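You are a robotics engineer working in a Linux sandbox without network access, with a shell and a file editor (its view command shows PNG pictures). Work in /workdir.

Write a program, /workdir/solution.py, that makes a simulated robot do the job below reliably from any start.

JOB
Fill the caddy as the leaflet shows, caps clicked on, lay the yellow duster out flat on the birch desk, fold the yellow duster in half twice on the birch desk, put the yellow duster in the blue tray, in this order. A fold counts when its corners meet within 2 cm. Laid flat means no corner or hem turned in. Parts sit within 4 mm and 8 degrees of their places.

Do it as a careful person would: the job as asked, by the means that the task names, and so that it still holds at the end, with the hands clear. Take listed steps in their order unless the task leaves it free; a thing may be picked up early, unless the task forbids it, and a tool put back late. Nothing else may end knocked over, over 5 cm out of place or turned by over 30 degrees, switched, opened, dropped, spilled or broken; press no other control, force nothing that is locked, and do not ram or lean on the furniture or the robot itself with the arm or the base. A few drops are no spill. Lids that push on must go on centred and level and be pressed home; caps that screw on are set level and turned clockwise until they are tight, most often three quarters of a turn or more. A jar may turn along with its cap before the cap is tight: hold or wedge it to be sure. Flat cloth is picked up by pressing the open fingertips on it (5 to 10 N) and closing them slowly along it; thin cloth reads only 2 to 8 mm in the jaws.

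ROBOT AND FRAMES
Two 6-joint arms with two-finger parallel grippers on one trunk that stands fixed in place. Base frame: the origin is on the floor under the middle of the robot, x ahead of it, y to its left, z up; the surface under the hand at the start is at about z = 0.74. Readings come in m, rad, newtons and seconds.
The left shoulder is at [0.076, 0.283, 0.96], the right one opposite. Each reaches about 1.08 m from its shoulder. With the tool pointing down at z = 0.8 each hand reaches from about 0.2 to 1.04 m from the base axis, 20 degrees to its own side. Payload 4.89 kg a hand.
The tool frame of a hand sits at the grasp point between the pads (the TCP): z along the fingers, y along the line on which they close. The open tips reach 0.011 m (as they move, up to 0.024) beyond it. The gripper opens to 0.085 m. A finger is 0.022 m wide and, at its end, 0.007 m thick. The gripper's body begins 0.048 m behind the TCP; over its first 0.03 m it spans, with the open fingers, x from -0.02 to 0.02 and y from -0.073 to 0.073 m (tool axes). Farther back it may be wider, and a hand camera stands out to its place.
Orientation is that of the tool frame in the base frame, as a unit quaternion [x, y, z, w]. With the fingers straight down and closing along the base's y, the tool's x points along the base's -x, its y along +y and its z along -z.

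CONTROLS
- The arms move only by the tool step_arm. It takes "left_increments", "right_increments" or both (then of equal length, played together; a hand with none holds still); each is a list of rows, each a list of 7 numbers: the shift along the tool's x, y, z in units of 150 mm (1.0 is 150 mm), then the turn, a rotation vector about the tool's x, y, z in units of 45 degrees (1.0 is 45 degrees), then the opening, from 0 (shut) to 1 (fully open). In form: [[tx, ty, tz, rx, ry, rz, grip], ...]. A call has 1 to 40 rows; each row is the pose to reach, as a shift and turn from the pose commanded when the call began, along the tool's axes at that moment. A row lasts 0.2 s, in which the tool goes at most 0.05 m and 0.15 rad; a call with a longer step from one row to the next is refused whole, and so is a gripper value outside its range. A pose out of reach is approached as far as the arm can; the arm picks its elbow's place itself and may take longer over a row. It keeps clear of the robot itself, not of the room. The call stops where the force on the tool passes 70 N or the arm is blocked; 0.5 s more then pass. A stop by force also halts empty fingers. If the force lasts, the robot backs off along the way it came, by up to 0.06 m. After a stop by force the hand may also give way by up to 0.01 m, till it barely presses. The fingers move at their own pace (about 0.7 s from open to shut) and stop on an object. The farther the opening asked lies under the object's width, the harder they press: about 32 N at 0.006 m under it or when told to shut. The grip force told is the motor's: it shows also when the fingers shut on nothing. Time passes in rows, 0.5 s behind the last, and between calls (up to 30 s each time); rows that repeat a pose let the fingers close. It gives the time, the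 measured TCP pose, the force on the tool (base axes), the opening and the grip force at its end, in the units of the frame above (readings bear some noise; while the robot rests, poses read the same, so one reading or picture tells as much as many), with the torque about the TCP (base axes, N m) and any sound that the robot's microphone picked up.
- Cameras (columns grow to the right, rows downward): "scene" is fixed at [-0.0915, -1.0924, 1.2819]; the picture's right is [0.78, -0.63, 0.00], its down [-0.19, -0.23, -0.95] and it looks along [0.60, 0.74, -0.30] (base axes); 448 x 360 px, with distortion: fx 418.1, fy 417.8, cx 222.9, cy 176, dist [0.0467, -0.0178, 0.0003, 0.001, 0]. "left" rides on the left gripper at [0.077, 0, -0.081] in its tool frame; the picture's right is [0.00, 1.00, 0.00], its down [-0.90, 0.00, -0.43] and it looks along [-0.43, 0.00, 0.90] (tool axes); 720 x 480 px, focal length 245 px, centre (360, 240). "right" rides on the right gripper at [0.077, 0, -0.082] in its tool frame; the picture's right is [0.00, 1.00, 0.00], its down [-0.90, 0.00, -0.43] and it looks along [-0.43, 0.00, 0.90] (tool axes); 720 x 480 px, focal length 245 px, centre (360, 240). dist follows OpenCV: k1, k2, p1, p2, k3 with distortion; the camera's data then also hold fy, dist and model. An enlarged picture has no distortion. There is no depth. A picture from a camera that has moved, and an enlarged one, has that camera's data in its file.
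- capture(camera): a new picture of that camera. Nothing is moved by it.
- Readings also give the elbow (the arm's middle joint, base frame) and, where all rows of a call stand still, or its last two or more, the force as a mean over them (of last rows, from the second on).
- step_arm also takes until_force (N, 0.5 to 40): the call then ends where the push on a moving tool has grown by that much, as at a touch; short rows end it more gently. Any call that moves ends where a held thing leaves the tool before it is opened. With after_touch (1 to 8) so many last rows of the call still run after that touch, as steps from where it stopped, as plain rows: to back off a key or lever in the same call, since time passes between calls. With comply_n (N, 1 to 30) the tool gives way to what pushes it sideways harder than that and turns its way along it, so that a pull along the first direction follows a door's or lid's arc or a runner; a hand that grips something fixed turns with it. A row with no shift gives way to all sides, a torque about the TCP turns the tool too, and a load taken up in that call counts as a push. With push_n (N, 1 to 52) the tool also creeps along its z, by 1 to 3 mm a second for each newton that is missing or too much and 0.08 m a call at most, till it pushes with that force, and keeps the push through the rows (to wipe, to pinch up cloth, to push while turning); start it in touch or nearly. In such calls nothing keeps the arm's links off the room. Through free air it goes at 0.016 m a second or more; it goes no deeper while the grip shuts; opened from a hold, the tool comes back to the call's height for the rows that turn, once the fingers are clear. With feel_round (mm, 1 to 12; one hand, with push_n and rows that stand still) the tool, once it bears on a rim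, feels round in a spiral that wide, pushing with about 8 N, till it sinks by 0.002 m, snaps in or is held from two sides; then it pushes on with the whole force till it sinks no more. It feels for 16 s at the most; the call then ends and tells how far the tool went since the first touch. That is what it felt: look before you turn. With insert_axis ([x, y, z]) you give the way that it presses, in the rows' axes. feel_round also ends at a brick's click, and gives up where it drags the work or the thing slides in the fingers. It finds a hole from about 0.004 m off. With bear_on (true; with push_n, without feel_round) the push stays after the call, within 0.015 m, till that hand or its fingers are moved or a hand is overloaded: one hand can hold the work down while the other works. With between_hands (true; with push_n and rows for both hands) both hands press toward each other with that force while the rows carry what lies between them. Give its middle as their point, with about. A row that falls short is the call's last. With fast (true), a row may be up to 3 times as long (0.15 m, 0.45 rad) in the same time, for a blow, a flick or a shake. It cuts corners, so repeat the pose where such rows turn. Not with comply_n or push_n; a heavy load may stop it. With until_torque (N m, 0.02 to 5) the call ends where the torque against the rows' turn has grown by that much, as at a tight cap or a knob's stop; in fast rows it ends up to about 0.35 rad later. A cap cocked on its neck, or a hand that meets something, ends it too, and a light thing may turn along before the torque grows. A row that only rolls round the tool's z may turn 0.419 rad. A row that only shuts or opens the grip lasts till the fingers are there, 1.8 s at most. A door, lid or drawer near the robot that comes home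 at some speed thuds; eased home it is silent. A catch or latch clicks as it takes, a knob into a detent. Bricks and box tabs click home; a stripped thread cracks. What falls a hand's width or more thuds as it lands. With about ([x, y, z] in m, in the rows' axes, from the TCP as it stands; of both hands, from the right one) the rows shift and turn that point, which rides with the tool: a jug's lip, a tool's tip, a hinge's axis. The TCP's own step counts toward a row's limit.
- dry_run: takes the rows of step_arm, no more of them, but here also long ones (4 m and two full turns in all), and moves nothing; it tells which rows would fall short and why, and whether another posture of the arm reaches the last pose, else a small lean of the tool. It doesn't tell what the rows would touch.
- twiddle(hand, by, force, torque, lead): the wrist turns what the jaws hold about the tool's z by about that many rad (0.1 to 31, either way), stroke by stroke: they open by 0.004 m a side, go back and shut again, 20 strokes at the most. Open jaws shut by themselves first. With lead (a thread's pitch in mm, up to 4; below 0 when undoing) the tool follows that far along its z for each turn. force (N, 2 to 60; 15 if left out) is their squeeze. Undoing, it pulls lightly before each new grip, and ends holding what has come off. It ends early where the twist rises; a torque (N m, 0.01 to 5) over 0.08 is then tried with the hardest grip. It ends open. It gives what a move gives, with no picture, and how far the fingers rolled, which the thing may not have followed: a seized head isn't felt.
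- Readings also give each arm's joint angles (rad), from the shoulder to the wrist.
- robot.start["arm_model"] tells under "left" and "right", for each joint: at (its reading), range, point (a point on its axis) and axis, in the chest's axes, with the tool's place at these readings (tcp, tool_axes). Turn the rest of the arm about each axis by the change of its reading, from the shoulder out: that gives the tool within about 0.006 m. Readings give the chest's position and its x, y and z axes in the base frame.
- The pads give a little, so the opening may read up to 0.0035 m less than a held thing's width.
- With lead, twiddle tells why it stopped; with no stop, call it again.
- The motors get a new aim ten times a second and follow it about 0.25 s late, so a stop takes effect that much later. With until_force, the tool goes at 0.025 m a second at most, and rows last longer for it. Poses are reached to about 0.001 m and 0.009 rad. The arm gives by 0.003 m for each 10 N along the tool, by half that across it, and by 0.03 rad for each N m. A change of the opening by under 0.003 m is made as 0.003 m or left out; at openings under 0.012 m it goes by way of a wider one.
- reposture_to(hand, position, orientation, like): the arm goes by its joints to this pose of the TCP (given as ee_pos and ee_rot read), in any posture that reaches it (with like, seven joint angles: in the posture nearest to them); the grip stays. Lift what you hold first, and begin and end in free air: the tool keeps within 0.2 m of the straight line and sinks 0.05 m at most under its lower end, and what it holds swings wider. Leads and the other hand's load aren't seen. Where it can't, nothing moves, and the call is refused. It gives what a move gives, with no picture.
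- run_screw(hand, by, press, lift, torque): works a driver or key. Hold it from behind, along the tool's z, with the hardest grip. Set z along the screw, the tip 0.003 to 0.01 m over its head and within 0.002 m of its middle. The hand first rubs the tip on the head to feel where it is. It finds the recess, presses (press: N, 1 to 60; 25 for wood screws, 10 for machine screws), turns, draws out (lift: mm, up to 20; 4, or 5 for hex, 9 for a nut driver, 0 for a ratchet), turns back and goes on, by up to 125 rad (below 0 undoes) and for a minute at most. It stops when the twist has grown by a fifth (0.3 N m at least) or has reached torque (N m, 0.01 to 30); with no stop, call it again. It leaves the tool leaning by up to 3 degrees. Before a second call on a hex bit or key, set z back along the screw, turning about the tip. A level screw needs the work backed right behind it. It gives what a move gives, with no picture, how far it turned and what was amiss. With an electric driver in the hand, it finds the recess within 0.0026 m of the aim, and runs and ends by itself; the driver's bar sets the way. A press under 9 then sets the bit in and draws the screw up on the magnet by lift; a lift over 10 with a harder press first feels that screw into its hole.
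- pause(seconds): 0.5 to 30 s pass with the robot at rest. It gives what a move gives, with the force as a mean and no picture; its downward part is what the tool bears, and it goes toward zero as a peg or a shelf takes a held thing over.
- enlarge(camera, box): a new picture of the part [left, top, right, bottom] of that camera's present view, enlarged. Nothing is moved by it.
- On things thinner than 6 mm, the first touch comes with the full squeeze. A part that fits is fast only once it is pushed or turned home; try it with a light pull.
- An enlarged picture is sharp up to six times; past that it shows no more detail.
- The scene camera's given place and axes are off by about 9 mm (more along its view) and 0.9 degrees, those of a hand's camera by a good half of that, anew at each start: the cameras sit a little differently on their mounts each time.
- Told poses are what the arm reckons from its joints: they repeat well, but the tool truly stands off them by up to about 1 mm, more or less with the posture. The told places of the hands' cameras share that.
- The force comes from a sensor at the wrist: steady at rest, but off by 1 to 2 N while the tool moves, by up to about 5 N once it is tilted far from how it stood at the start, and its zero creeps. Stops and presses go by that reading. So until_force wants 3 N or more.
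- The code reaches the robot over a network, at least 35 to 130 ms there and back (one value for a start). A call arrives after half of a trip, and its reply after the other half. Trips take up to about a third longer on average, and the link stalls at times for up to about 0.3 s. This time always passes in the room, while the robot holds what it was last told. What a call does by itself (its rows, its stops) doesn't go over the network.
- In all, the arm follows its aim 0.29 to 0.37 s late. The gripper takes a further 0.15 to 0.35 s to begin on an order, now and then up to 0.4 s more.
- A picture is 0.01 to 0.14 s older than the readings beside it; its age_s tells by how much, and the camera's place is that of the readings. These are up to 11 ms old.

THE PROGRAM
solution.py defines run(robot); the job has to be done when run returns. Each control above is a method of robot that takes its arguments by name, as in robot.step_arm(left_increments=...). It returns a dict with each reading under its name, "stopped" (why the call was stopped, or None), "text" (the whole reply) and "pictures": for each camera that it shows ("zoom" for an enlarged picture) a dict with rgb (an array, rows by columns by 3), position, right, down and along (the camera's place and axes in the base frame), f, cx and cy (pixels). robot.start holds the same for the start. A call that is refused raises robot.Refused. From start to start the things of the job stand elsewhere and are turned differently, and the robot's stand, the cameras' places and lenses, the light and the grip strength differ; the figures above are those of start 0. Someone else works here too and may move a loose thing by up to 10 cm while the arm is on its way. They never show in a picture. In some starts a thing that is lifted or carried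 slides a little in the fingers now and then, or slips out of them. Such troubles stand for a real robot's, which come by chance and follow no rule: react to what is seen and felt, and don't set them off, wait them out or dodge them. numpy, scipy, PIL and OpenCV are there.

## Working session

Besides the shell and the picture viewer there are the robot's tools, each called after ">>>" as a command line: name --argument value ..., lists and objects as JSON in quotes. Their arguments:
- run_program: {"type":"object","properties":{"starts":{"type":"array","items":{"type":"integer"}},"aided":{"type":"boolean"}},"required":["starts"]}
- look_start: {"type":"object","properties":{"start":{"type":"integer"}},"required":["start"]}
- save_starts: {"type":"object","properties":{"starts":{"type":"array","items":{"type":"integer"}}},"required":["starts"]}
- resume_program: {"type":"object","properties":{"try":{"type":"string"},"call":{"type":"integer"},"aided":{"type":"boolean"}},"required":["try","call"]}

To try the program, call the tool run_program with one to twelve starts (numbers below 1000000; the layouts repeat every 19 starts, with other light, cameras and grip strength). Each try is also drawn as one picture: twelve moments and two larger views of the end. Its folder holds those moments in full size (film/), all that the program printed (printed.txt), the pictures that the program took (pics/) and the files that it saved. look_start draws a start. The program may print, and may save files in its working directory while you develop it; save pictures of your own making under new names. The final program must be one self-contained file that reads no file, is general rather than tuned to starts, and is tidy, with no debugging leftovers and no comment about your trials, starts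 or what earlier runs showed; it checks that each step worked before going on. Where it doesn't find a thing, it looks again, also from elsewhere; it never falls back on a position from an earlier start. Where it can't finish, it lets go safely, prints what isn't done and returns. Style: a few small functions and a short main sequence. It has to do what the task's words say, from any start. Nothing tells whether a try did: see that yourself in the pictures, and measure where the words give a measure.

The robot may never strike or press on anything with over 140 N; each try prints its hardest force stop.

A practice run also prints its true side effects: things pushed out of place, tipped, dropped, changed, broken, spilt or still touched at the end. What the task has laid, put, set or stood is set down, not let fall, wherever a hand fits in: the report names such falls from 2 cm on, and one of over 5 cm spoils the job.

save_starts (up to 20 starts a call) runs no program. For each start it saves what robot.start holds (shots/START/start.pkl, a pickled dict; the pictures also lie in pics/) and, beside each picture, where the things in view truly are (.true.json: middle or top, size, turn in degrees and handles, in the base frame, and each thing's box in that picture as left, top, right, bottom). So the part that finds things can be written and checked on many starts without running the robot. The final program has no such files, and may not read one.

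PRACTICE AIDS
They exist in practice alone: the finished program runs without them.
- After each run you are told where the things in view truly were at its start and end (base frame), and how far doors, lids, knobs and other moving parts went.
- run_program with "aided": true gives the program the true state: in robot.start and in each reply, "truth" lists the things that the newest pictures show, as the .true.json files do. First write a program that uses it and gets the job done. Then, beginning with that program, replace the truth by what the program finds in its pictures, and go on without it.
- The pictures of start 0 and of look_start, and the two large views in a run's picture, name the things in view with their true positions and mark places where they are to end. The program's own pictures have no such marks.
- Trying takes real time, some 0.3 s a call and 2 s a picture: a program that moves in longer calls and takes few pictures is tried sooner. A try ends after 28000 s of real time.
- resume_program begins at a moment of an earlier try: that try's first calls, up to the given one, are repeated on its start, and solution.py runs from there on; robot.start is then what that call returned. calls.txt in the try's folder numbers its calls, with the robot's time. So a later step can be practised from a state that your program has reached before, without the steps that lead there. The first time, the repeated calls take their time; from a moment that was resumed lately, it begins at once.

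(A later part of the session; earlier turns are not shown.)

>>> run_program --starts '[44,46,47,48,49,50,51,52,53,54,55,56]' --aided true

```text
start 44: the program ran to its end; ended at 278 s after 132 calls; force stops 0; side effects: none; picture: runs/043_start44/film.png
truly, at the start (base frame, m): cleaning caddy middle [0.758, 0.46, 0.757], turned 112.0 degrees; mister bottle middle [0.703, 0.37, 0.759], turned 88.0 degrees; swab tube middle [0.553, 0.512, 0.754], turned -173.0 degrees; dusting brush middle [0.597, 0.362, 0.802], turned -90.0 degrees; air blower middle [0.474, 0.311, 0.805], turned -14.0 degrees; mister cap middle [0.53, 0.446, 0.76], turned -17.0 degrees; tube cap middle [0.481, 0.375, 0.757], turned -70.0 degrees; yellow duster middle [0.724, 0.045, 0.76], its own corners [[0.675, 0.017, 0.741], [0.638, 0.107, 0.756], [0.791, 0.02, 0.741], [0.815, -0.056, 0.741]], 22% lying open; blue tray top [0.559, -0.325, 0.744], turned -89.0 degrees; bottle board middle [0.549, 0.362, 0.754], turned -90.0 degrees; blue tray middle [0.559, -0.325, 0.754], turned -89.0 degrees
truly, at the end (base frame, m): cleaning caddy middle [0.758, 0.46, 0.757], turned 112.0 degrees; mister bottle middle [0.703, 0.37, 0.759], turned 88.0 degrees; swab tube middle [0.553, 0.512, 0.754], turned -173.0 degrees; dusting brush middle [0.597, 0.362, 0.802], turned -90.0 degrees; air blower middle [0.474, 0.311, 0.805], turned -13.0 degrees; mister cap middle [0.53, 0.446, 0.76], turned -17.0 degrees; tube cap middle [0.481, 0.375, 0.757], turned -70.0 degrees; yellow duster middle [0.566, -0.327, 0.747], its own corners [[0.476, -0.409, 0.755], [0.475, -0.409, 0.747], [0.483, -0.407, 0.754], [0.483, -0.413, 0.752]], 26% lying open; birch desk top [0.799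, 0.037, 0.74], turned 90.0 degrees; blue tray top [0.559, -0.325, 0.744], turned -89.0 degrees

start 46: the program ran to its end; ended at 473 s after 196 calls; force stops 0; side effects: duster is still touched; picture: runs/043_start46/film.png
truly, at the start (base frame, m): cleaning caddy middle [0.741, 0.424, 0.757], turned -99.0 degrees; mister bottle middle [0.592, 0.502, 0.799], turned -19.0 degrees; swab tube middle [0.555, 0.403, 0.786], turned -135.0 degrees; dusting brush middle [0.597, 0.412, 0.802], turned -90.0 degrees; air blower middle [0.505, 0.346, 0.805], turned -90.0 degrees; mister cap middle [0.481, 0.536, 0.753], turned -14.0 degrees; tube cap middle [0.646, 0.419, 0.754], turned 15.0 degrees; yellow duster middle [0.71, 0.111, 0.757], its own corners [[0.661, 0.079, 0.741], [0.608, 0.144, 0.755], [0.796, 0.129, 0.741], [0.833, 0.045, 0.741]], 27% lying open; birch desk top [0.799, 0.087, 0.74], turned 90.0 degrees; blue tray top [0.625, -0.309, 0.744], turned -80.0 degrees; bottle board middle [0.549, 0.412, 0.754], turned -90.0 degrees; blue tray middle [0.625, -0.309, 0.754], turned -80.0 degrees
truly, at the end (base frame, m): cleaning caddy middle [0.741, 0.424, 0.757], turned -99.0 degrees; mister bottle middle [0.592, 0.502, 0.799], turned -19.0 degrees; swab tube middle [0.555, 0.403, 0.786], turned -135.0 degrees; dusting brush middle [0.597, 0.412, 0.802], turned -90.0 degrees; air blower middle [0.505, 0.346, 0.805], turned -90.0 degrees; mister cap middle [0.481, 0.536, 0.753], turned -14.0 degrees; tube cap middle [0.646, 0.419, 0.754], turned 15.0 degrees; yellow duster middle [0.724, 0.058, 0.745], its own corners [[0.641, 0.058, 0.741], [0.761, -0.146, 0.741], [0.518, 0.067, 0.741], [0.782, 0.304, 0.742]], 67% lying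 open; birch desk top [0.799, 0.087, 0.74], turned 90.0 degrees; blue tray top [0.625, -0.309, 0.744], turned -80.0 degrees; blue tray middle [0.625, -0.309, 0.754], turned -80.0 degrees; caddy leaflet middle [0.995, 0.35, 0.873], turned -76.0 degrees; bottle board middle [0.549, 0.412, 0.754], turned -90.0 degrees; paper bundle middle [0.944, -0.339, 0.589], turned 90.0 degrees; paper bundle middle [0.944, -0.389, 0.589], turned 90.0 degrees; paper rack middle [0.944, -0.273, 0.513], turned -90.0 degrees

start 47: the program ran to its end; ended at 541 s after 236 calls; force stops 0; side effects: none; picture: runs/043_start47/film.png
truly, at the start (base frame, m): cleaning caddy middle [0.732, 0.553, 0.757], turned -86.0 degrees; mister bottle middle [0.551, 0.519, 0.799], turned -154.0 degrees; swab tube middle [0.494, 0.512, 0.786], turned -96.0 degrees; dusting brush middle [0.594, 0.47, 0.802], turned -87.0 degrees; air blower middle [0.498, 0.291, 0.763], turned -176.0 degrees; mister cap middle [0.457, 0.565, 0.757], turned -24.0 degrees; tube cap middle [0.542, 0.404, 0.757], turned -18.0 degrees; yellow duster middle [0.639, 0.152, 0.759], its own corners [[0.591, 0.136, 0.743], [0.539, 0.202, 0.741], [0.748, 0.132, 0.749], [0.713, 0.05, 0.741]], 21% lying open; birch desk top [0.799, 0.137, 0.74], turned 90.0 degrees; blue tray top [0.588, -0.255, 0.744], turned -68.0 degrees; bottle board middle [0.546, 0.467, 0.754], turned -87.0 degrees; blue tray middle [0.588, -0.255, 0.754], turned -68.0 degrees
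truly, at the end (base frame, m): cleaning caddy middle [0.732, 0.553, 0.757], turned -86.0 degrees; mister bottle middle [0.551, 0.519, 0.799], turned -154.0 degrees; swab tube middle [0.494, 0.512, 0.786], turned -96.0 degrees; dusting brush middle [0.594, 0.47, 0.802], turned -87.0 degrees; air blower middle [0.507, 0.292, 0.763], turned -143.0 degrees; mister cap middle [0.457, 0.565, 0.757], turned -24.0 degrees; tube cap middle [0.542, 0.404, 0.757], turned -18.0 degrees; yellow duster middle [0.593, -0.26, 0.749], its own corners [[0.534, -0.371, 0.749], [0.542, -0.365, 0.748], [0.554, -0.368, 0.748], [0.549, -0.359, 0.761]], 26% lying open; birch desk top [0.799, 0.137, 0.74], turned 90.0 degrees; blue tray top [0.588, -0.255, 0.744], turned -68.0 degrees

start 48: the program ran to its end; ended at 385 s after 175 calls; force stops 0; side effects: none; picture: runs/043_start48/film.png
truly, at the start (base frame, m): cleaning caddy middle [0.795, 0.317, 0.757], turned -61.0 degrees; mister bottle middle [0.647, 0.246, 0.799], turned -90.0 degrees; swab tube middle [0.627, 0.35, 0.786], turned -4.0 degrees; dusting brush middle [0.647, 0.312, 0.802], turned -90.0 degrees; air blower middle [0.53, 0.251, 0.805], turned 28.0 degrees; mister cap middle [0.605, 0.398, 0.76], turned 3.0 degrees; tube cap middle [0.518, 0.413, 0.755], turned -18.0 degrees; yellow duster middle [0.685, -0.008, 0.758], its own corners [[0.647, -0.038, 0.742], [0.593, 0.042, 0.766], [0.789, 0.004, 0.741], [0.77, -0.096, 0.741]], 23% lying open; birch desk top [0.849, -0.013, 0.74], turned 90.0 degrees; blue tray top [0.624, -0.38, 0.744], turned -88.0 degrees; blue tray middle [0.624, -0.38, 0.754], turned -88.0 degrees; bottle board middle [0.599, 0.312, 0.754], turned -90.0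 degrees
truly, at the end (base frame, m): cleaning caddy middle [0.795, 0.317, 0.757], turned -61.0 degrees; mister bottle middle [0.647, 0.246, 0.799], turned -90.0 degrees; swab tube middle [0.627, 0.35, 0.786], turned -4.0 degrees; dusting brush middle [0.647, 0.312, 0.802], turned -90.0 degrees; air blower middle [0.53, 0.251, 0.805], turned 28.0 degrees; mister cap middle [0.605, 0.398, 0.76], turned 3.0 degrees; tube cap middle [0.518, 0.413, 0.755], turned -18.0 degrees; yellow duster middle [0.621, -0.379, 0.748], its own corners [[0.711, -0.455, 0.75], [0.713, -0.457, 0.748], [0.717, -0.457, 0.746], [0.705, -0.457, 0.756]], 26% lying open; birch desk top [0.849, -0.013, 0.74], turned 90.0 degrees; blue tray top [0.624, -0.38, 0.744], turned -88.0 degrees

start 49: the program ran to its end; ended at 455 s after 199 calls; force stops 0; side effects: none; picture: runs/043_start49/film.png
truly, at the start (base frame, m): cleaning caddy middle [0.734, 0.475, 0.757], turned -109.0 degrees; mister bottle middle [0.577, 0.399, 0.799], turned -86.0 degrees; swab tube middle [0.598, 0.542, 0.786], turned 33.0 degrees; dusting brush middle [0.573, 0.465, 0.802], turned -86.0 degrees; air blower middle [0.474, 0.386, 0.805], turned -53.0 degrees; mister cap middle [0.473, 0.524, 0.76], turned -86.0 degrees; tube cap middle [0.477, 0.458, 0.757], turned -86.0 degrees; yellow duster middle [0.726, 0.153, 0.759], its own corners [[0.697, 0.111, 0.741], [0.615, 0.175, 0.755], [0.832, 0.152, 0.743], [0.86, 0.092, 0.741]], 21% lying open; birch desk top [0.799, 0.137, 0.74], turned 90.0 degrees; blue tray top [0.598, -0.232, 0.744], turned -95.0 degrees; bottle board middle [0.525, 0.461, 0.754], turned -86.0 degrees; blue tray middle [0.598, -0.232, 0.754], turned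 -95.0 degrees; caddy leaflet middle [1.042, 0.376, 0.873], turned -94.0 degrees
truly, at the end (base frame, m): cleaning caddy middle [0.734, 0.475, 0.757], turned -109.0 degrees; mister bottle middle [0.577, 0.399, 0.799], turned -86.0 degrees; swab tube middle [0.598, 0.542, 0.786], turned 33.0 degrees; dusting brush middle [0.573, 0.465, 0.802], turned -86.0 degrees; air blower middle [0.474, 0.386, 0.805], turned -53.0 degrees; mister cap middle [0.473, 0.524, 0.76], turned -86.0 degrees; tube cap middle [0.477, 0.458, 0.757], turned -86.0 degrees; yellow duster middle [0.619, 0.131, 0.743], its own corners [[0.794, 0.041, 0.744], [0.45, 0.043, 0.741], [0.443, 0.048, 0.746], [0.783, 0.065, 0.753]], 51% lying open; birch desk top [0.799, 0.137, 0.74], turned 90.0 degrees; blue tray top [0.598, -0.232, 0.744], turned -95.0 degrees; blue tray middle [0.598, -0.232, 0.754], turned -95.0 degrees
The duster doesn't lie as it should; it is laid out again.

start 50: the program ran to its end; ended at 455 s after 188 calls; force stops 0; side effects: duster is still touched; picture: runs/043_start50/film.png
truly, at the start (base frame, m): cleaning caddy middle [0.735, 0.439, 0.757], turned -67.0 degrees; mister bottle middle [0.58, 0.345, 0.799], turned -85.0 degrees; swab tube middle [0.599, 0.498, 0.786], turned 39.0 degrees; dusting brush middle [0.574, 0.411, 0.802], turned -85.0 degrees; air blower middle [0.538, 0.476, 0.805], turned 102.0 degrees; mister cap middle [0.493, 0.323, 0.76], turned -165.0 degrees; tube cap middle [0.495, 0.387, 0.757], turned 82.0 degrees; yellow duster middle [0.669, 0.114, 0.76], its own corners [[0.643, 0.067, 0.741], [0.56, 0.132, 0.748], [0.766, 0.116, 0.743], [0.782, 0.058, 0.756]], 21% lying open; birch desk top [0.799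, 0.087, 0.74], turned 90.0 degrees; blue tray top [0.604, -0.276, 0.744], turned -80.0 degrees; bottle board middle [0.526, 0.406, 0.754], turned -85.0 degrees; blue tray middle [0.604, -0.276, 0.754], turned -80.0 degrees; caddy leaflet middle [1.04, 0.338, 0.873], turned -86.0 degrees
truly, at the end (base frame, m): cleaning caddy middle [0.735, 0.439, 0.757], turned -67.0 degrees; mister bottle middle [0.58, 0.345, 0.799], turned -85.0 degrees; swab tube middle [0.599, 0.498, 0.786], turned 39.0 degrees; dusting brush middle [0.574, 0.411, 0.802], turned -85.0 degrees; air blower middle [0.538, 0.476, 0.805], turned 102.0 degrees; mister cap middle [0.493, 0.323, 0.76], turned -165.0 degrees; tube cap middle [0.495, 0.387, 0.757], turned 82.0 degrees; yellow duster middle [0.625, 0.059, 0.746], its own corners [[0.525, -0.137, 0.741], [0.705, -0.005, 0.761], [0.724, 0.242, 0.746], [0.501, 0.202, 0.751]], 66% lying open; birch desk top [0.799, 0.087, 0.74], turned 90.0 degrees; blue tray top [0.604, -0.278, 0.744], turned -81.0 degrees; bottle board middle [0.526, 0.406, 0.754], turned -85.0 degrees; blue tray middle [0.604, -0.278, 0.754], turned -81.0 degrees; caddy leaflet middle [1.04, 0.338, 0.873], turned -86.0 degrees

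start 51: the program ran to its end; ended at 463 s after 196 calls; force stops 0; side effects: duster is still touched; picture: runs/043_start51/film.png
truly, at the start (base frame, m): cleaning caddy middle [0.732, 0.481, 0.757], turned 58.0 degrees; mister bottle middle [0.587, 0.346, 0.799], turned -88.0 degrees; swab tube middle [0.593, 0.453, 0.786], turned 33.0 degrees; dusting brush middle [0.585, 0.412, 0.802], turned -88.0 degrees; air blower middle [0.495, 0.343, 0.805], turned -88.0 degrees; mister cap middle [0.457, 0.49, 0.76], turned 128.0 degrees; tube cap middle [0.518, 0.499, 0.757], turned 64.0 degrees; yellow duster middle [0.688, 0.093, 0.756], its own corners [[0.637, 0.069, 0.741], [0.58, 0.132, 0.758], [0.792, 0.097, 0.741], [0.753, 0.004, 0.751]], 28% lying open; birch desk top [0.799, 0.087, 0.74], turned 90.0 degrees; blue tray top [0.629, -0.307, 0.744], turned -107.0 degrees; blue tray middle [0.629, -0.307, 0.754], turned -107.0 degrees; bottle board middle [0.537, 0.41, 0.754], turned -88.0 degrees
truly, at the end (base frame, m): cleaning caddy middle [0.732, 0.481, 0.757], turned 58.0 degrees; mister bottle middle [0.587, 0.346, 0.799], turned -88.0 degrees; swab tube middle [0.593, 0.453, 0.786], turned 33.0 degrees; dusting brush middle [0.585, 0.412, 0.802], turned -88.0 degrees; air blower middle [0.495, 0.343, 0.805], turned -88.0 degrees; mister cap middle [0.457, 0.49, 0.76], turned 128.0 degrees; tube cap middle [0.518, 0.499, 0.757], turned 64.0 degrees; yellow duster middle [0.671, 0.058, 0.752], its own corners [[0.675, 0.221, 0.743], [0.576, 0.006, 0.745], [0.758, -0.125, 0.748], [0.601, 0.052, 0.747]], 36% lying open; birch desk top [0.799, 0.087, 0.74], turned 90.0 degrees; blue tray top [0.629, -0.307, 0.744], turned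 -107.0 degrees; blue tray middle [0.629, -0.307, 0.754], turned -107.0 degrees; bottle board middle [0.537, 0.41, 0.754], turned -88.0 degrees; caddy leaflet middle [0.982, 0.403, 0.873], turned -73.0 degrees
The duster doesn't lie as it should; it is laid out again.

start 52: the program ran to its end; ended at 505 s after 219 calls; force stops 0; side effects: none; picture: runs/043_start52/film.png
truly, at the start (base frame, m): cleaning caddy middle [0.735, 0.507, 0.757], turned -50.0 degrees; mister bottle middle [0.599, 0.501, 0.799], turned 136.0 degrees; swab tube middle [0.519, 0.506, 0.786], turned -45.0 degrees; dusting brush middle [0.591, 0.413, 0.802], turned -90.0 degrees; air blower middle [0.612, 0.363, 0.805], turned 179.0 degrees; mister cap middle [0.543, 0.415, 0.76], turned 114.0 degrees; tube cap middle [0.495, 0.413, 0.757], turned -90.0 degrees; yellow duster middle [0.688, 0.111, 0.758], its own corners [[0.646, 0.094, 0.742], [0.595, 0.15, 0.779], [0.798, 0.139, 0.741], [0.807, 0.043, 0.741]], 24% lying open; blue tray top [0.622, -0.282, 0.744], turned -78.0 degrees; bottle board middle [0.543, 0.413, 0.754], turned -90.0 degrees; blue tray middle [0.622, -0.282, 0.754], turned -78.0 degrees
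truly, at the end (base frame, m): cleaning caddy middle [0.735, 0.507, 0.757], turned -50.0 degrees; mister bottle middle [0.599, 0.501, 0.799], turned 136.0 degrees; swab tube middle [0.519, 0.506, 0.786], turned -45.0 degrees; dusting brush middle [0.591, 0.413, 0.802], turned -90.0 degrees; air blower middle [0.612, 0.363, 0.805], turned 179.0 degrees; mister cap middle [0.543, 0.415, 0.76], turned 114.0 degrees; tube cap middle [0.495, 0.413, 0.757], turned -90.0 degrees; yellow duster middle [0.62, 0.086, 0.744], its own corners [[0.795, 0.011, 0.744], [0.799, 0.007, 0.742], [0.454, -0.011, 0.752], [0.455, 0.016, 0.77]], 50% lying open; birch desk top [0.799, 0.087, 0.74], turned 90.0 degrees; blue tray top [0.622, -0.282, 0.744], turned -78.0 degrees; blue tray middle [0.622, -0.282, 0.754], turned -78.0 degrees
The duster doesn't lie as it should; it is laid out again.

start 53: the program ran to its end; ended at 390 s after 184 calls; force stops 0; side effects: none; picture: runs/043_start53/film.png
truly, at the start (base frame, m): cleaning caddy middle [0.736, 0.446, 0.757], turned 54.0 degrees; mister bottle middle [0.705, 0.307, 0.758], turned -92.0 degrees; swab tube middle [0.529, 0.411, 0.786], turned 111.0 degrees; dusting brush middle [0.597, 0.362, 0.802], turned -90.0 degrees; air blower middle [0.48, 0.183, 0.763], turned 173.0 degrees; mister cap middle [0.516, 0.471, 0.757], turned 172.0 degrees; tube cap middle [0.456, 0.347, 0.755], turned 154.0 degrees; yellow duster middle [0.657, 0.053, 0.76], its own corners [[0.61, 0.038, 0.742], [0.579, 0.115, 0.757], [0.76, 0.044, 0.741], [0.72, -0.059, 0.742]], 22% lying open; birch desk top [0.799, 0.037, 0.74], turned 90.0 degrees; blue tray top [0.562, -0.341, 0.744], turned -89.0 degrees; bottle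 board middle [0.549, 0.362, 0.754], turned -90.0 degrees; blue tray middle [0.562, -0.341, 0.754], turned -89.0 degrees
truly, at the end (base frame, m): cleaning caddy middle [0.736, 0.446, 0.757], turned 54.0 degrees; mister bottle middle [0.705, 0.307, 0.758], turned -92.0 degrees; swab tube middle [0.529, 0.411, 0.786], turned 111.0 degrees; dusting brush middle [0.597, 0.362, 0.802], turned -90.0 degrees; air blower middle [0.477, 0.187, 0.761], turned 133.0 degrees; mister cap middle [0.516, 0.471, 0.757], turned 172.0 degrees; tube cap middle [0.456, 0.347, 0.755], turned 154.0 degrees; yellow duster middle [0.56, -0.351, 0.749], its own corners [[0.48, -0.435, 0.756], [0.48, -0.441, 0.749], [0.473, -0.438, 0.748], [0.486, -0.431, 0.756]], 26% lying open; birch desk top [0.799, 0.037, 0.74], turned 90.0 degrees; blue tray top [0.56, -0.346, 0.744], turned -88.0 degrees

start 54: the program ran to its end; ended at 332 s after 159 calls; force stops 0; side effects: kit blower on the floor; picture: runs/043_start54/film.png
truly, at the start (base frame, m): cleaning caddy middle [0.799, 0.459, 0.757], turned 72.0 degrees; mister bottle middle [0.667, 0.418, 0.799], turned -95.0 degrees; swab tube middle [0.575, 0.449, 0.786], turned -28.0 degrees; dusting brush middle [0.647, 0.362, 0.802], turned -90.0 degrees; air blower middle [0.522, 0.272, 0.805], turned -118.0 degrees; mister cap middle [0.484, 0.41, 0.753], turned 91.0 degrees; tube cap middle [0.608, 0.372, 0.757], turned -70.0 degrees; yellow duster middle [0.73, 0.032, 0.758], its own corners [[0.686, 0.008, 0.744], [0.634, 0.087, 0.754], [0.852, 0.083, 0.742], [0.784, -0.061, 0.741]], 24% lying open; birch desk top [0.849, 0.037, 0.74], turned 90.0 degrees; blue tray top [0.715, -0.394, 0.744], turned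 -88.0 degrees; bottle board middle [0.599, 0.362, 0.754], turned -90.0 degrees; blue tray middle [0.715, -0.394, 0.754], turned -88.0 degrees
truly, at the end (base frame, m): cleaning caddy middle [0.799, 0.459, 0.757], turned 72.0 degrees; mister bottle middle [0.667, 0.418, 0.799], turned -95.0 degrees; swab tube middle [0.575, 0.449, 0.786], turned -27.0 degrees; dusting brush middle [0.647, 0.362, 0.802], turned -90.0 degrees; air blower middle [0.492, -0.265, 0.022], turned 116.0 degrees; mister cap middle [0.484, 0.41, 0.753], turned 91.0 degrees; tube cap middle [0.608, 0.372, 0.757], turned -70.0 degrees; yellow duster middle [0.716, -0.392, 0.748], its own corners [[0.802, -0.482, 0.749], [0.794, -0.477, 0.751], [0.801, -0.474, 0.745], [0.802, -0.47, 0.746]], 27% lying open; birch desk top [0.849, 0.037, 0.74], turned 90.0 degrees; blue tray top [0.715, -0.394, 0.744], turned -88.0 degrees

start 55: the program ran to its end; ended at 364 s after 164 calls; force stops 0; side effects: none; picture: runs/043_start55/film.png
truly, at the start (base frame, m): cleaning caddy middle [0.708, 0.496, 0.757], turned 96.0 degrees; mister bottle middle [0.597, 0.346, 0.799], turned -90.0 degrees; swab tube middle [0.556, 0.496, 0.786], turned 115.0 degrees; dusting brush middle [0.597, 0.412, 0.802], turned -90.0 degrees; air blower middle [0.505, 0.346, 0.805], turned -90.0 degrees; mister cap middle [0.453, 0.525, 0.753], turned 47.0 degrees; tube cap middle [0.453, 0.452, 0.754], turned -175.0 degrees; yellow duster middle [0.708, 0.087, 0.758], its own corners [[0.66, 0.072, 0.741], [0.613, 0.136, 0.758], [0.806, 0.084, 0.741], [0.806, 0.011, 0.742]], 24% lying open; birch desk top [0.799, 0.087, 0.74], turned 90.0 degrees; blue tray top [0.639, -0.334, 0.744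], turned -91.0 degrees; blue tray middle [0.639, -0.334, 0.754], turned -91.0 degrees; bottle board middle [0.549, 0.412, 0.754], turned -90.0 degrees
truly, at the end (base frame, m): cleaning caddy middle [0.708, 0.496, 0.757], turned 96.0 degrees; mister bottle middle [0.597, 0.346, 0.799], turned -90.0 degrees; swab tube middle [0.556, 0.496, 0.786], turned 115.0 degrees; dusting brush middle [0.597, 0.412, 0.802], turned -90.0 degrees; air blower middle [0.505, 0.346, 0.805], turned -90.0 degrees; mister cap middle [0.453, 0.525, 0.753], turned 47.0 degrees; tube cap middle [0.453, 0.452, 0.754], turned -175.0 degrees; yellow duster middle [0.646, -0.333, 0.749], its own corners [[0.724, -0.426, 0.745], [0.726, -0.419, 0.748], [0.726, -0.423, 0.748], [0.72, -0.419, 0.752]], 26% lying open; birch desk top [0.799, 0.087, 0.74], turned 90.0 degrees; blue tray top [0.639, -0.334, 0.744], turned -91.0 degrees

start 56: the program ran to its end; ended at 548 s after 222 calls; force stops 0; side effects: none; picture: runs/043_start56/film.png
truly, at the start (base frame, m): cleaning caddy middle [0.736, 0.378, 0.757], turned -98.0 degrees; mister bottle middle [0.614, 0.319, 0.799], turned -9.0 degrees; swab tube middle [0.651, 0.471, 0.753], turned 97.0 degrees; dusting brush middle [0.581, 0.364, 0.802], turned -82.0 degrees; air blower middle [0.466, 0.255, 0.805], turned -129.0 degrees; mister cap middle [0.539, 0.434, 0.76], turned -11.0 degrees; tube cap middle [0.486, 0.351, 0.757], turned -82.0 degrees; yellow duster middle [0.714, 0.064, 0.759], its own corners [[0.673, 0.043, 0.741], [0.617, 0.11, 0.747], [0.783, 0.079, 0.75], [0.816, -0.033, 0.741]], 21% lying open; birch desk top [0.799, 0.037, 0.74], turned 90.0 degrees; blue tray top [0.646, -0.368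, 0.744], turned -88.0 degrees; bottle board middle [0.534, 0.358, 0.754], turned -82.0 degrees; caddy leaflet middle [0.998, 0.298, 0.873], turned -103.0 degrees; blue tray middle [0.646, -0.368, 0.754], turned -88.0 degrees
truly, at the end (base frame, m): cleaning caddy middle [0.736, 0.378, 0.757], turned -98.0 degrees; mister bottle middle [0.614, 0.319, 0.799], turned -9.0 degrees; swab tube middle [0.651, 0.471, 0.753], turned 97.0 degrees; dusting brush middle [0.581, 0.364, 0.802], turned -82.0 degrees; air blower middle [0.466, 0.255, 0.805], turned -129.0 degrees; mister cap middle [0.539, 0.434, 0.76], turned -11.0 degrees; tube cap middle [0.486, 0.351, 0.757], turned -82.0 degrees; yellow duster middle [0.558, -0.012, 0.742], its own corners [[0.735, -0.193, 0.741], [0.737, 0.149, 0.747], [0.398, 0.167, 0.726], [0.381, -0.178, 0.74]], 97% lying open; birch desk top [0.799, 0.037, 0.74], turned 90.0 degrees; blue tray top [0.646, -0.368, 0.744], turned -88.0 degrees; bottle board middle [0.534, 0.358, 0.754], turned -82.0 degrees; blue tray middle [0.646, -0.368, 0.754], turned -88.0 degrees
The duster doesn't lie as it should; it is laid out again.
The duster doesn't lie as it should; it is laid out again.
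```

```bash
cd /workdir; python3 tools/story.py 043 44 46 47 48 49 50 51 52 53 54 55 56 2>&1 | cut -c1-220
```

```text
== start 44
 /0.22 trail /0.37 hem /0.56 hem
  3 t105 0.99 true [346 348 350 355] Nl1 Fl8 Fr10 Nr3 | [345 353 352 353] [2 5 1 6] 1.004
  4 t106 0.99 true [346 348 350 355] Nl1 Fl8 Fr10 Nr3 ACCEPTED | [346 354 352 353] [2 5 0 6] 1.005
  5 t119 0.98 true [344 348 351 354] Nl-13 Fl8 Fr8 Nr0 ACCEPTED | [346 350 351 353] [ 1  3  1 12] 0.998 /0.5 G 0.175 0.35 [7, 349, 6, 350, 348, 351] /0.5 G 0.35 0.175 [8, 351, 4, 351, 349, 353] /0.5 G 0.35 0.175 [8, 351,
== start 46
 /0.27 trail /0.35 any /0.44 side /0.42 side /0.49 any /0.33 any /0.21 trail /0.36 part /0.47 part /0.44 part /0.41 part /0.73 part /0.73 rot /0.75 any TROUBLE 
== start 47
 /0.21 trail /0.35 side /0.4 side /0.46 side /0.74 part /0.72 part /0.72 rot /0.72 part
  8 t285 0.96 true [330 341 341 347] Fl15 Nl5 Nr1 Fr1 | [352 346 344 348] [14 10  3  6] 0.983 BRUSH-Nr:15
  9 t299 0.96 true [330 352 341 347] Fl15 Nl5 Nr1 Fr1 BRUSH-Fr:12
 10 t314 0.96 true [330 352 345 348] Fl15 Nl5 Nr1 Fr1 | [354 345 344 350] [4 8 3 6] 0.989 SCRAPE-Fr:11
 11 t338 0.96 true [340 351 349 342] Fl16 Nl2 Nr1 Fr1 | [357 340 348 353] [3 9 1 5] 0.996 SCRAPE-Fr:11
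 12 t365 0.98 true [342 351 349 343] Fl15 Nl2 Nr1 Fr1 | [357 342 349 353] [3 9 1 4] 0.999
 13 t366 0.98 true [342 351 349 343] Fl15 Nl2 Nr1 Fr1 ACCEPTED | [357 342 348 353] [3 9 1 4] 0.999
 14 t379 0.96 true [344 350 346 343] Fl14 Nl-7 Nr-11 Fr1 ACCEPTED | [350 338 348 354] [10  5  3  8] 0.986 /0.49 G 0.175 0.35 [4, 349, 16, 344, 348, 345] /0.5 G 0.35 0.175 [4, 349, 17, 348, 351, 346] /0.5 G 0.35 0.175 [4,
== start 48
 /0.23 trail /0.33 side /0.48 part /0.8 part /0.88 rot
  5 t163 0.92 true [339 286 274 313] Nr1 Nl1 Fl1 Fr38 hem
  6 t196 0.97 true [355 345 335 337] Nr1 Nl1 Fl2 Fr36 | [349 347 352 354] [3 2 5 5] 1.002
  7 t197 0.97 true [355 345 335 337] Nr1 Nl1 Fl2 Fr36 ACCEPTED | [349 348 352 354] [3 3 5 5] 1.001
  8 t209 0.96 true [352 351 338 336] Nr-5 Nl-6 Fl2 Fr37 ACCEPTED | [343 351 358 352] [1 5 4 9] 1.003
  9 t222 0.97 true [352 349 338 336] Nr-6 Nl-14 Fl2 Fr37 ACCEPTED | [342 351 350 353] [1 5 4 9] 0.99 /0.51 G 0.175 0.35 [350, 4, 351, 5, 354, 347] /0.51 G 0.35 0.175 [351, 4, 353, 2, 355, 349] /0.51 G 0.35 0.175 [351, 4,
== start 49
 /0.21 trail /0.32 any /0.36 side /0.33 side /0.29 side /0.27 trail /0.26 trail /0.21 any /0.6 part
  9 t292 0.91 true [339 277 325 338] Fr2 Nr1 Nl1 Fl1 hem
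 10 t322 0.96 true [347 338 332 336] Fr3 Nr1 Nl7 Fl1 | [348 356 345 341] [ 5  3 24  4] 0.981 BRUSH-Nr:13
 11 t336 0.98 true [344 349 333 333] Fr3 Nr1 Nl2 Fl1 BRUSH-Fl:28
 12 t347 0.96 true [346 351 326 333] Fr2 Nr1 Nl3 Fl1 | [349 346 344 356] [ 4  2 23  3] 0.989 SCRAPE-Fl:30
 13 t366 0.95 true [342 349 321 333] Fl1 Fr1 Nr2 Nl1
 14 t393 0.97 true [343 351 340 350] Fl3 Fr1 Nr1 Nl1 | [356 344 352 345] [ 2  8  1 10] 0.994
 15 t394 0.97 true [343 351 340 350] Fl3 Fr1 Nr1 Nl1 ACCEPTED | [356 343 353 344] [ 2  7  2 10] 0.994
 16 t408 0.96 true [344 345 334 337] Fl2 Fr1 Nr-14 Nl-10 ACCEPTED | [342 346 352 344] [ 3  6  2 21] 0.975 /0.5 G 0.175 0.35 [346, 8, 342, 28, 352, 336] /0.51 G 0.35 0.175 [344, 9, 340, 27, 351, 333] RUMPLED TROUBLE 
== start 50
 /0.21 trail /0.27 side /0.44 side /0.35 any /0.34 any /0.26 any /0.27 trail /0.43 any /0.45 any /0.35 any /0.38 any /0.55 part /0.55 side TROUBLE 
== start 51
 /0.28 trail /0.42 side /0.39 side /0.72 part /0.71 part /0.68 part /0.75 hem
  7 t233 0.9 true [351 342 303 307] Nr17 Fr8 Fl15 Nl6 hem
  8 t263 0.98 true [348 347 330 314] Nr17 Fr9 Fl11 Nl30 | [349 356 350 348] [ 9  1  3 34] 0.998 BRUSH-Nl:39
  9 t277 0.97 true [347 342 329 319] Nr17 Fr10 Fl11 Nl30 | [348 351 350 353] [ 7  2  3 32] 0.998 SCRAPE-Nl:33
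 10 t305 0.97 true [354 340 330 326] Nr11 Fr9 Fl10 Nl30 | [352 349 353 355] [ 4  1  2 33] 1.009 BRUSH-Nl:35
 11 t317 0.99 true [352 343 340 337] Nr12 Fr10 Fl10 Nl28 | [353 351 349 357] [ 5  1  3 12] 1.012
 12 t318 0.99 true [352 343 340 337] Nr12 Fr10 Fl10 Nl28 ACCEPTED | [353 351 349 357] [ 5  1  3 12] 1.012
 13 t331 0.98 true [354 342 342 333] Nr11 Fr9 Fl11 Nl29 ACCEPTED | [350 349 348 355] [ 1  1  2 13] 1.003 /0.5 G 0.175 0.35 [4, 345, 46, 319, 343, 321] /0.5 G 0.35 0.175 [4, 343, 46, 317, 341, 319] RUMPLED /0.5 trail /0.2
== start 52
 /0.24 trail /0.25 side /0.21 any /0.3 any /0.3 any /0.36 side /0.46 part
  7 t245 0.89 true [352 334 304 317] Nl1 Fl1 Fr12 Nr9 rot /0.78 hem
  9 t293 0.92 true [351 342 307 306] Nl1 Fl2 Fr8 Nr10 | [341 340 355 329] [32  4  3  5] 0.943 BRUSH-Nr:41 /0.86 SCRAPE-Nr:33
 11 t332 0.95 true [352 334 333 319] Nl1 Fl2 Fr14 Nr8 | [345 339 354 342] [24  1  3  7] 0.967 BRUSH-Nr:29
 12 t348 0.97 true [351 345 323 322] Nl1 Fl4 Fr12 Nr8 | [349 347 353 354] [38  2  1  5] 0.997 SCRAPE-Nr:40
 13 t375 0.97 true [354 337 350 351] Nl1 Fl3 Fr13 Nr1 | [346 337 354 357] [6 4 2 7] 0.992 hem
 14 t403 0.96 true [295 351 337 319] Nl1 Fl3 Fr8 Nr1 | [357 352 338 348] [26  1  3 37] 0.981 BRUSH-Nr:28
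 15 t417 0.96 true [305 350 334 324] Nl1 Fl3 Fr9 Nr1 | [355 351 343 351] [26  2  2 37] 0.987 SCRAPE-Nl:41
 16 t441 0.98 true [347 345 350 348] Nl12 Fl2 Fr11 Nr1 | [351 345 354 356] [6 3 2 7] 1.007
 17 t442 0.98 true [347 345 350 348] Nl12 Fl2 Fr11 Nr1 ACCEPTED | [351 346 354 355] [6 3 2 8] 1.007
 18 t456 0.96 true [351 345 340 345] Nl8 Fl3 Fr10 Nr-12 ACCEPTED | [348 344 343 356] [21  3  2  3] 0.987 /0.49 G 0.175 0.35 [4, 344, 30, 343, 342, 345] /0.5 G 0.35 0.175 [6, 345, 32, 341, 341, 345] RUMPLED TROUBLE 
== start 53
 /0.22 trail /0.31 trail /0.45 side /0.49 any /0.72 hem /0.83 rot /0.83 hem
  7 t211 0.97 true [355 350 343 346] Nr5 Nl1 Fl6 Fr12 | [351 347 356 358] [2 2 3 4] 1.015
  8 t212 0.97 true [355 350 343 346] Nr5 Nl1 Fl6 Fr12 ACCEPTED | [351 347 356 358] [3 2 3 4] 1.017
  9 t224 0.99 true [354 350 343 350] Nr-7 Nl-5 Fl6 Fr12 ACCEPTED | [343 348 356 356] [3 4 3 7] 1.003 /0.5 G 0.175 0.35 [350, 5, 346, 6, 348, 348] /0.5 G 0.35 0.175 [347, 4, 345, 6, 345, 347] /0.5 G 0.35 0.175 [347, 4, 34
== start 54
 /0.24 trail /0.32 any /0.48 any /0.69 part
  4 t144 0.98 true [336 346 346 354] Nr9 Fr15 Fl1 Nl8 | [355 348 354 355] [3 9 6 2] 1.013
  5 t144 0.98 true [336 346 346 354] Nr9 Fr15 Fl1 Nl8 ACCEPTED | [355 348 354 354] [3 9 7 2] 1.012
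  6 t157 0.97 true [336 345 348 350] Nr13 Fr14 Fl1 Nl-8 ACCEPTED | [350 346 341 354] [0 9 7 4] 0.987 /0.5 G 0.175 0.35 [11, 347, 3, 352, 349, 350] /0.5 G 0.35 0.175 [6, 349, 3, 354, 352, 351] /0.5 G 0.35 0.175 [6, 349, 3
== start 55
 /0.24 trail /0.35 any /0.3 side /0.52 rot /0.51 part /0.75 hem
  6 t188 0.99 true [348 354 353 343] Fl1 Nl1 Nr1 Fr2 | [354 353 348 351] [2 5 7 5] 1.007
  7 t189 0.99 true [348 354 353 343] Fl1 Nl1 Nr1 Fr2 ACCEPTED | [354 353 348 351] [2 5 7 5] 1.007
  8 t205 0.98 true [352 353 348 345] Fl1 Nl-1 Nr-12 Fr2 ACCEPTED | [345 352 345 352] [4 4 5 2] 0.989 /0.5 G 0.175 0.35 [16, 352, 7, 345, 346, 351] /0.49 G 0.35 0.175 [15, 349, 7, 345, 345, 349] /0.49 G 0.35 0.175 [15, 34
== start 56
 /0.21 trail /0.47 part /0.45 part /0.42 any /0.32 side /0.41 trail /0.37 part /0.82 hem
  8 t259 0.97 true [351 339 343 348] Fr1 Fl6 Nl1 Nr3 | [349 354 346 344] [4 2 5 7] 0.989 SCRAPE-Nl:9
  9 t284 0.97 true [342 349 347 354] Fr1 Fl6 Nl1 Nr2 | [353 346 350 348] [4 2 4 4] 0.995
 10 t285 0.97 true [342 349 347 354] Fr1 Fl6 Nl1 Nr2 ACCEPTED | [353 346 350 348] [3 1 4 5] 0.995
 11 t298 0.96 true [343 327 345 353] Fr1 Fl7 Nl1 Nr-2 ACCEPTED | [351 346 345 347] [4 1 4 9] 0.984
 12 t316 0.97 true [343 334 348 353] Fr1 Fl7 Nl1 Nr-2 ACCEPTED | [351 346 346 348] [ 4  1  4 11] 0.984
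 13 t335 0.97 true [343 335 347 353] Fr1 Fl7 Nl1 Nr-2 ACCEPTED | [351 346 346 348] [ 4  1  4 11] 0.985
 14 t354 0.96 true [343 336 345 353] Fr1 Fl7 Nl-13 Nr-2 ACCEPTED | [352 346 345 349] [ 4  2  4 11] 0.985
 15 t372 0.97 true [343 335 347 353] Fr1 Fl7 Nl1 Nr-2 ACCEPTED | [351 346 346 348] [ 3  1  4 11] 0.986
 16 t392 0.96 true [343 336 345 353] Fr1 Fl7 Nl-14 Nr-2 ACCEPTED | [352 346 344 349] [ 4  1  4 11] 0.984 RUMPLED
 17 t412 0.97 true [343 335 347 353] Fr1 Fl7 Nl1 Nr-2 | [351 346 346 348] [ 4  1  4 12] 0.985 SCRAPE-Nl:13
 18 t434 0.97 true [338 353 350 354] Fr1 Fl7 Nl1 Nr2 | [352 343 352 352] [3 1 4 5] 0.997
 19 t435 0.97 true [338 353 350 354] Fr1 Fl7 Nl1 Nr2 ACCEPTED | [352 343 351 352] [3 1 4 5] 0.996
 20 t447 0.97 true [342 341 346 354] Fr1 Fl7 Nl-14 Nr-1 ACCEPTED | [352 346 346 351] [ 4  0  4 11] 0.991
 21 t464 0.97 true [342 340 346 353] Fr1 Fl7 Nl-14 Nr0 ACCEPTED | [352 346 346 350] [ 4  0  4 11] 0.988
 22 t482 0.97 true [342 338 348 353] Fr1 Fl7 Nl1 Nr0 ACCEPTED | [352 346 348 350] [ 3  1  4 12] 0.991
 23 t499 0.97 true [342 340 346 353] Fr1 Fl7 Nl-14 Nr0 ACCEPTED | [352 346 346 350] [ 3  2  4 11] 0.989
 24 t517 0.97 true [342 339 348 354] Fr1 Fl7 Nl1 Nr0 ACCEPTED | [351 346 347 350] [ 3  1  4 12] 0.99
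 25 t535 0.97 true [342 340 346 354] Fr1 Fl7 Nl-14 Nr0 ACCEPTED | [352 346 345 350] [ 3  1  4 11] 0.988 RUMPLED TROUBLE 
```

```bash
cd /workdir; grep -n "LOOK 11" runs/043_start56/log.txt | cut -c1-80; awk '/^LOOK 11 /,/^LOOK 14 /' runs/043_start56/log.txt | cut -c1-230 | head -70; ls runs/043_start56 | head -80
```

```text
284:LOOK 11 call 132 t 297.7 (0.96, 0.755, [[0.734, -0.19, 0.741], [0.733, 0.153
LOOK 11 call 132 t 297.7 (0.96, 0.755, [[0.734, -0.19, 0.741], [0.733, 0.153, 0.747], [0.406, 0.168, 0.741], [0.381, -0.176, 0.738]])
GAPS 0.35 0.35 [343, 327, 344, 353, 485, 481] 0.96 0.755 [[0.734, -0.19, 0.741], [0.733, 0.153, 0.747], [0.406, 0.168, 0.741], [0.381, -0.176, 0.738]]
sheet [0.3514, 0.3462, 0.3452, 0.3474] [0.004, 0.001, 0.004, 0.009] 0.984 [[0.384, -0.179], [0.735, -0.187], [0.731, 0.159], [0.386, 0.169]]
EDGE [0.002, 0.001] -0.0 -0.024 0.005
LEAN left 0.75
LEAN right 0.95
  #133 t=300.9 re=1089 l n=11 aim=[0.383, 0.188, 0.811, -1.042, -0.127, 0.121, 0.07] d=[-0.8, -1.1, 0.5] F=[-2.3, 1.0, 1.8] op=0.07 gf=0.0  
  #133 t=300.9 re=1089 r n=11 aim=[0.383, -0.198, 0.811, 1.042, -0.127, -0.121, 0.07] d=[0.2, 0.1, -0.2] F=[0.0, 2.2, -2.0] op=0.07 gf=0.1  
  #134 t=308.6 re=1101 l n=34 aim=[0.39, 0.128, 0.771, -1.042, -0.127, 0.121, 0.07] d=[-1.1, 0.4, -0.6] F=[-3.0, 0.9, 1.0] op=0.07 gf=0.1  STOP stopped in row 34 (right hand): the force on the tool changed by as mu
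  #134 t=308.6 re=1101 r n=34 aim=[0.39, -0.138, 0.771, 1.042, -0.127, -0.121, 0.07] d=[-0.7, 0.8, -1.5] F=[-0.8, 2.4, -2.0] op=0.07 gf=0.1  STOP stopped in row 34 (right hand): the force on the tool changed by as mu
  #135 t=311.0 re=1110 l n=6 aim=[0.377, 0.188, 0.771, -1.046, -0.124, 0.121, 0.05] d=[-0.8, -0.2, -0.8] F=[-2.4, 0.8, 1.6] op=0.0501 gf=0.0  
  #135 t=311.0 re=1110 r n=6 aim=[0.377, -0.198, 0.769, 1.036, -0.134, -0.125, 0.05] d=[0.8, -0.3, -1.1] F=[-0.1, 2.8, -1.9] op=0.0501 gf=0.0  
  #136 t=313.3 re=1112 l n=4 aim=[0.377, 0.188, 0.89, -1.046, -0.124, 0.123, 0.05] d=[0.5, 0.0, -0.8] F=[-2.7, 1.3, 1.1] op=0.0501 gf=0.0  
  #136 t=313.3 re=1112 r n=4 aim=[0.377, -0.198, 0.89, 1.037, -0.132, -0.125, 0.05] d=[0.4, -0.7, -0.5] F=[-0.2, 3.0, -1.9] op=0.0501 gf=0.0  
  #137 t=315.8 re=1115 l n=9 aim=[0.6, 0.005, 1.14, 0.0, 0.0, 0.0, 0.085] d=[-0.5, -0.1, -0.1] F=[-0.2, 0.4, 0.1] op=0.0848 gf=0.0  
  #137 t=315.8 re=1115 r n=9 aim=[0.5, -0.395, 1.0, 0.0, 0.0, 0.0, 0.05] d=[-0.2, -1.0, -0.1] F=[0.0, -0.2, -0.2] op=0.0501 gf=0.1  
lane [0.62, 0.005, 0.74] 0.245 0.403
LOOK 12 call 138 t 315.8 (0.97, 0.755, [[0.734, -0.19, 0.741], [0.733, 0.153, 0.747], [0.4, 0.171, 0.741], [0.381, -0.176, 0.738]])
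GAPS 0.35 0.35 [343, 333, 347, 353, 491, 481] 0.97 0.755 [[0.734, -0.19, 0.741], [0.733, 0.153, 0.747], [0.4, 0.171, 0.741], [0.381, -0.176, 0.738]]
sheet [0.3511, 0.3459, 0.3455, 0.3479] [0.004, 0.001, 0.004, 0.011] 0.984 [[0.384, -0.178], [0.735, -0.186], [0.731, 0.16], [0.385, 0.169]]
EDGE [0.002, 0.0] 0.001 -0.026 0.005
LEAN left 0.75
LEAN right 0.95
  #139 t=319.6 re=1120 l n=11 aim=[0.383, 0.189, 0.811, -1.042, -0.127, 0.121, 0.07] d=[-1.5, -0.8, -1.0] F=[-2.2, 1.0, 1.9] op=0.07 gf=0.1  
  #139 t=319.6 re=1120 r n=11 aim=[0.383, -0.198, 0.811, 1.042, -0.127, -0.121, 0.07] d=[-0.7, -0.6, -0.0] F=[-0.3, 2.8, -1.8] op=0.07 gf=0.1  
  #140 t=327.2 re=1131 l n=34 aim=[0.39, 0.129, 0.771, -1.042, -0.127, 0.121, 0.07] d=[-1.3, 0.1, -2.6] F=[-4.2, 1.8, 2.7] op=0.07 gf=0.1  STOP stopped in row 34 (left hand): the force on the tool changed by as muc
  #140 t=327.2 re=1131 r n=34 aim=[0.39, -0.138, 0.771, 1.042, -0.127, -0.121, 0.07] d=[-1.1, -0.2, -2.5] F=[-0.1, 2.9, -1.7] op=0.07 gf=0.1  STOP stopped in row 34 (left hand): the force on the tool changed by as muc
  #141 t=329.6 re=1138 l n=6 aim=[0.376, 0.189, 0.768, -1.039, -0.131, 0.123, 0.05] d=[0.4, -0.1, -0.4] F=[-2.7, 0.7, 1.5] op=0.0501 gf=0.1  
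  #141 t=329.6 re=1138 r n=6 aim=[0.376, -0.198, 0.768, 1.038, -0.122, -0.118, 0.05] d=[0.2, 0.0, -0.7] F=[-0.4, 3.3, -1.9] op=0.0501 gf=0.2  
  #142 t=331.9 re=1140 l n=4 aim=[0.376, 0.189, 0.89, -1.04, -0.131, 0.123, 0.05] d=[1.0, 0.5, -0.2] F=[-2.5, 1.0, 1.0] op=0.0501 gf=0.0  
  #142 t=331.9 re=1140 r n=4 aim=[0.376, -0.198, 0.89, 1.041, -0.124, -0.118, 0.05] d=[-0.4, -0.4, -0.6] F=[-0.1, 2.4, -2.3] op=0.0501 gf=0.0  
  #143 t=335.2 re=1144 l n=9 aim=[0.6, 0.005, 1.14, 0.0, 0.0, 0.0, 0.085] d=[0.1, -0.1, -0.1] F=[0.0, 0.6, -0.3] op=0.0848 gf=0.0  
  #143 t=335.2 re=1144 r n=9 aim=[0.5, -0.395, 1.0, 0.0, 0.0, 0.0, 0.05] d=[0.7, -0.3, -1.1] F=[-0.1, 0.0, -0.7] op=0.0501 gf=0.0  
lane [0.62, 0.005, 0.74] 0.245 0.4035
LOOK 13 call 144 t 335.2 (0.97, 0.755, [[0.734, -0.19, 0.741], [0.733, 0.153, 0.747], [0.399, 0.171, 0.741], [0.381, -0.176, 0.738]])
GAPS 0.35 0.35 [343, 334, 347, 353, 492, 481] 0.97 0.755 [[0.734, -0.19, 0.741], [0.733, 0.153, 0.747], [0.399, 0.171, 0.741], [0.381, -0.176, 0.738]]
sheet [0.3512, 0.346, 0.3458, 0.348] [0.004, 0.001, 0.004, 0.011] 0.985 [[0.384, -0.179], [0.736, -0.187], [0.731, 0.159], [0.385, 0.169]]
EDGE [0.002, 0.0] 0.0 -0.025 0.005
LEAN left 0.75
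LEAN right 0.95
  #145 t=339.0 re=1150 l n=11 aim=[0.383, 0.188, 0.811, -1.042, -0.127, 0.121, 0.07] d=[-0.3, -0.2, -0.5] F=[-2.5, 0.9, 1.7] op=0.07 gf=0.1  
  #145 t=339.0 re=1150 r n=11 aim=[0.383, -0.198, 0.811, 1.042, -0.127, -0.121, 0.07] d=[-0.6, 0.2, -0.2] F=[0.1, 2.9, -2.0] op=0.07 gf=0.1  
  #146 t=346.6 re=1162 l n=34 aim=[0.39, 0.128, 0.771, -1.042, -0.127, 0.121, 0.07] d=[-1.6, -0.1, -4.0] F=[-3.2, 0.4, 0.9] op=0.07 gf=0.0  STOP stopped in row 34 (left hand): the force on the tool changed by as muc
  #146 t=346.6 re=1162 r n=34 aim=[0.39, -0.138, 0.771, 1.042, -0.127, -0.121, 0.07] d=[-1.3, -0.0, -3.3] F=[-0.2, 2.7, -2.5] op=0.07 gf=0.3  STOP stopped in row 34 (left hand): the force on the tool changed by as muc
  #147 t=349.0 re=1171 l n=6 aim=[0.376, 0.188, 0.767, -1.04, -0.12, 0.123, 0.05] d=[0.0, 0.1, -0.4] F=[-3.0, 0.8, 1.5] op=0.0501 gf=0.0  
  #147 t=349.0 re=1171 r n=6 aim=[0.377, -0.198, 0.768, 1.043, -0.125, -0.123, 0.05] d=[0.6, 0.2, -0.5] F=[-0.4, 2.8, -1.9] op=0.0501 gf=0.0  
  #148 t=350.5 re=1173 l n=4 aim=[0.376, 0.188, 0.89, -1.042, -0.125, 0.12, 0.05] d=[-0.7, 0.3, 0.1] F=[-3.2, 1.5, 1.3] op=0.0501 gf=0.0  
  #148 t=350.5 re=1173 r n=4 aim=[0.377, -0.198, 0.89, 1.044, -0.127, -0.123, 0.05] d=[-0.4, 0.2, 0.0] F=[-0.3, 2.7, -2.2] op=0.0501 gf=0.1  
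  #149 t=353.8 re=1178 l n=9 aim=[0.6, 0.005, 1.14, 0.0, 0.0, 0.0, 0.085] d=[0.0, 1.2, 1.1] F=[-0.4, 0.0, -0.8] op=0.0848 gf=0.0  
  #149 t=353.8 re=1178 r n=9 aim=[0.5, -0.395, 1.0, 0.0, 0.0, 0.0, 0.05] d=[-0.3, 0.6, -0.7] F=[-0.3, -0.1, -0.1] op=0.0501 gf=0.1  
lane [0.62, 0.005, 0.74] 0.245 0.403
LOOK 14 call 150 t 353.8 (0.96, 0.748, [[0.734, -0.19, 0.741], [0.733, 0.153, 0.747], [0.398, 0.168, 0.727], [0.381, -0.176, 0.738]])
calls.txt
film
film.png
log.txt
look0.jpg
look1.jpg
look10.jpg
look11.jpg
look12.jpg
look13.jpg
look14.jpg
look15.jpg
look16.jpg
look17.jpg
look18.jpg
look19.jpg
look2.jpg
look20.jpg
look21.jpg
look22.jpg
look23.jpg
look24.jpg
look25.jpg
look3.jpg
look4.jpg
look5.jpg
look6.jpg
look7.jpg
look8.jpg
look9.jpg
o0.pkl
o1.pkl
o10.pkl
o11.pkl
o12.pkl
o13.pkl
o14.pkl
o15.pkl
o16.pkl
o17.pkl
o18.pkl
o19.pkl
o2.pkl
o20.pkl
o21.pkl
o22.pkl
o23.pkl
o24.pkl
o25.pkl
o3.pkl
o4.pkl
o5.pkl
o6.pkl
o7.pkl
o8.pkl
o9.pkl
pics
printed.txt
solution.py
```

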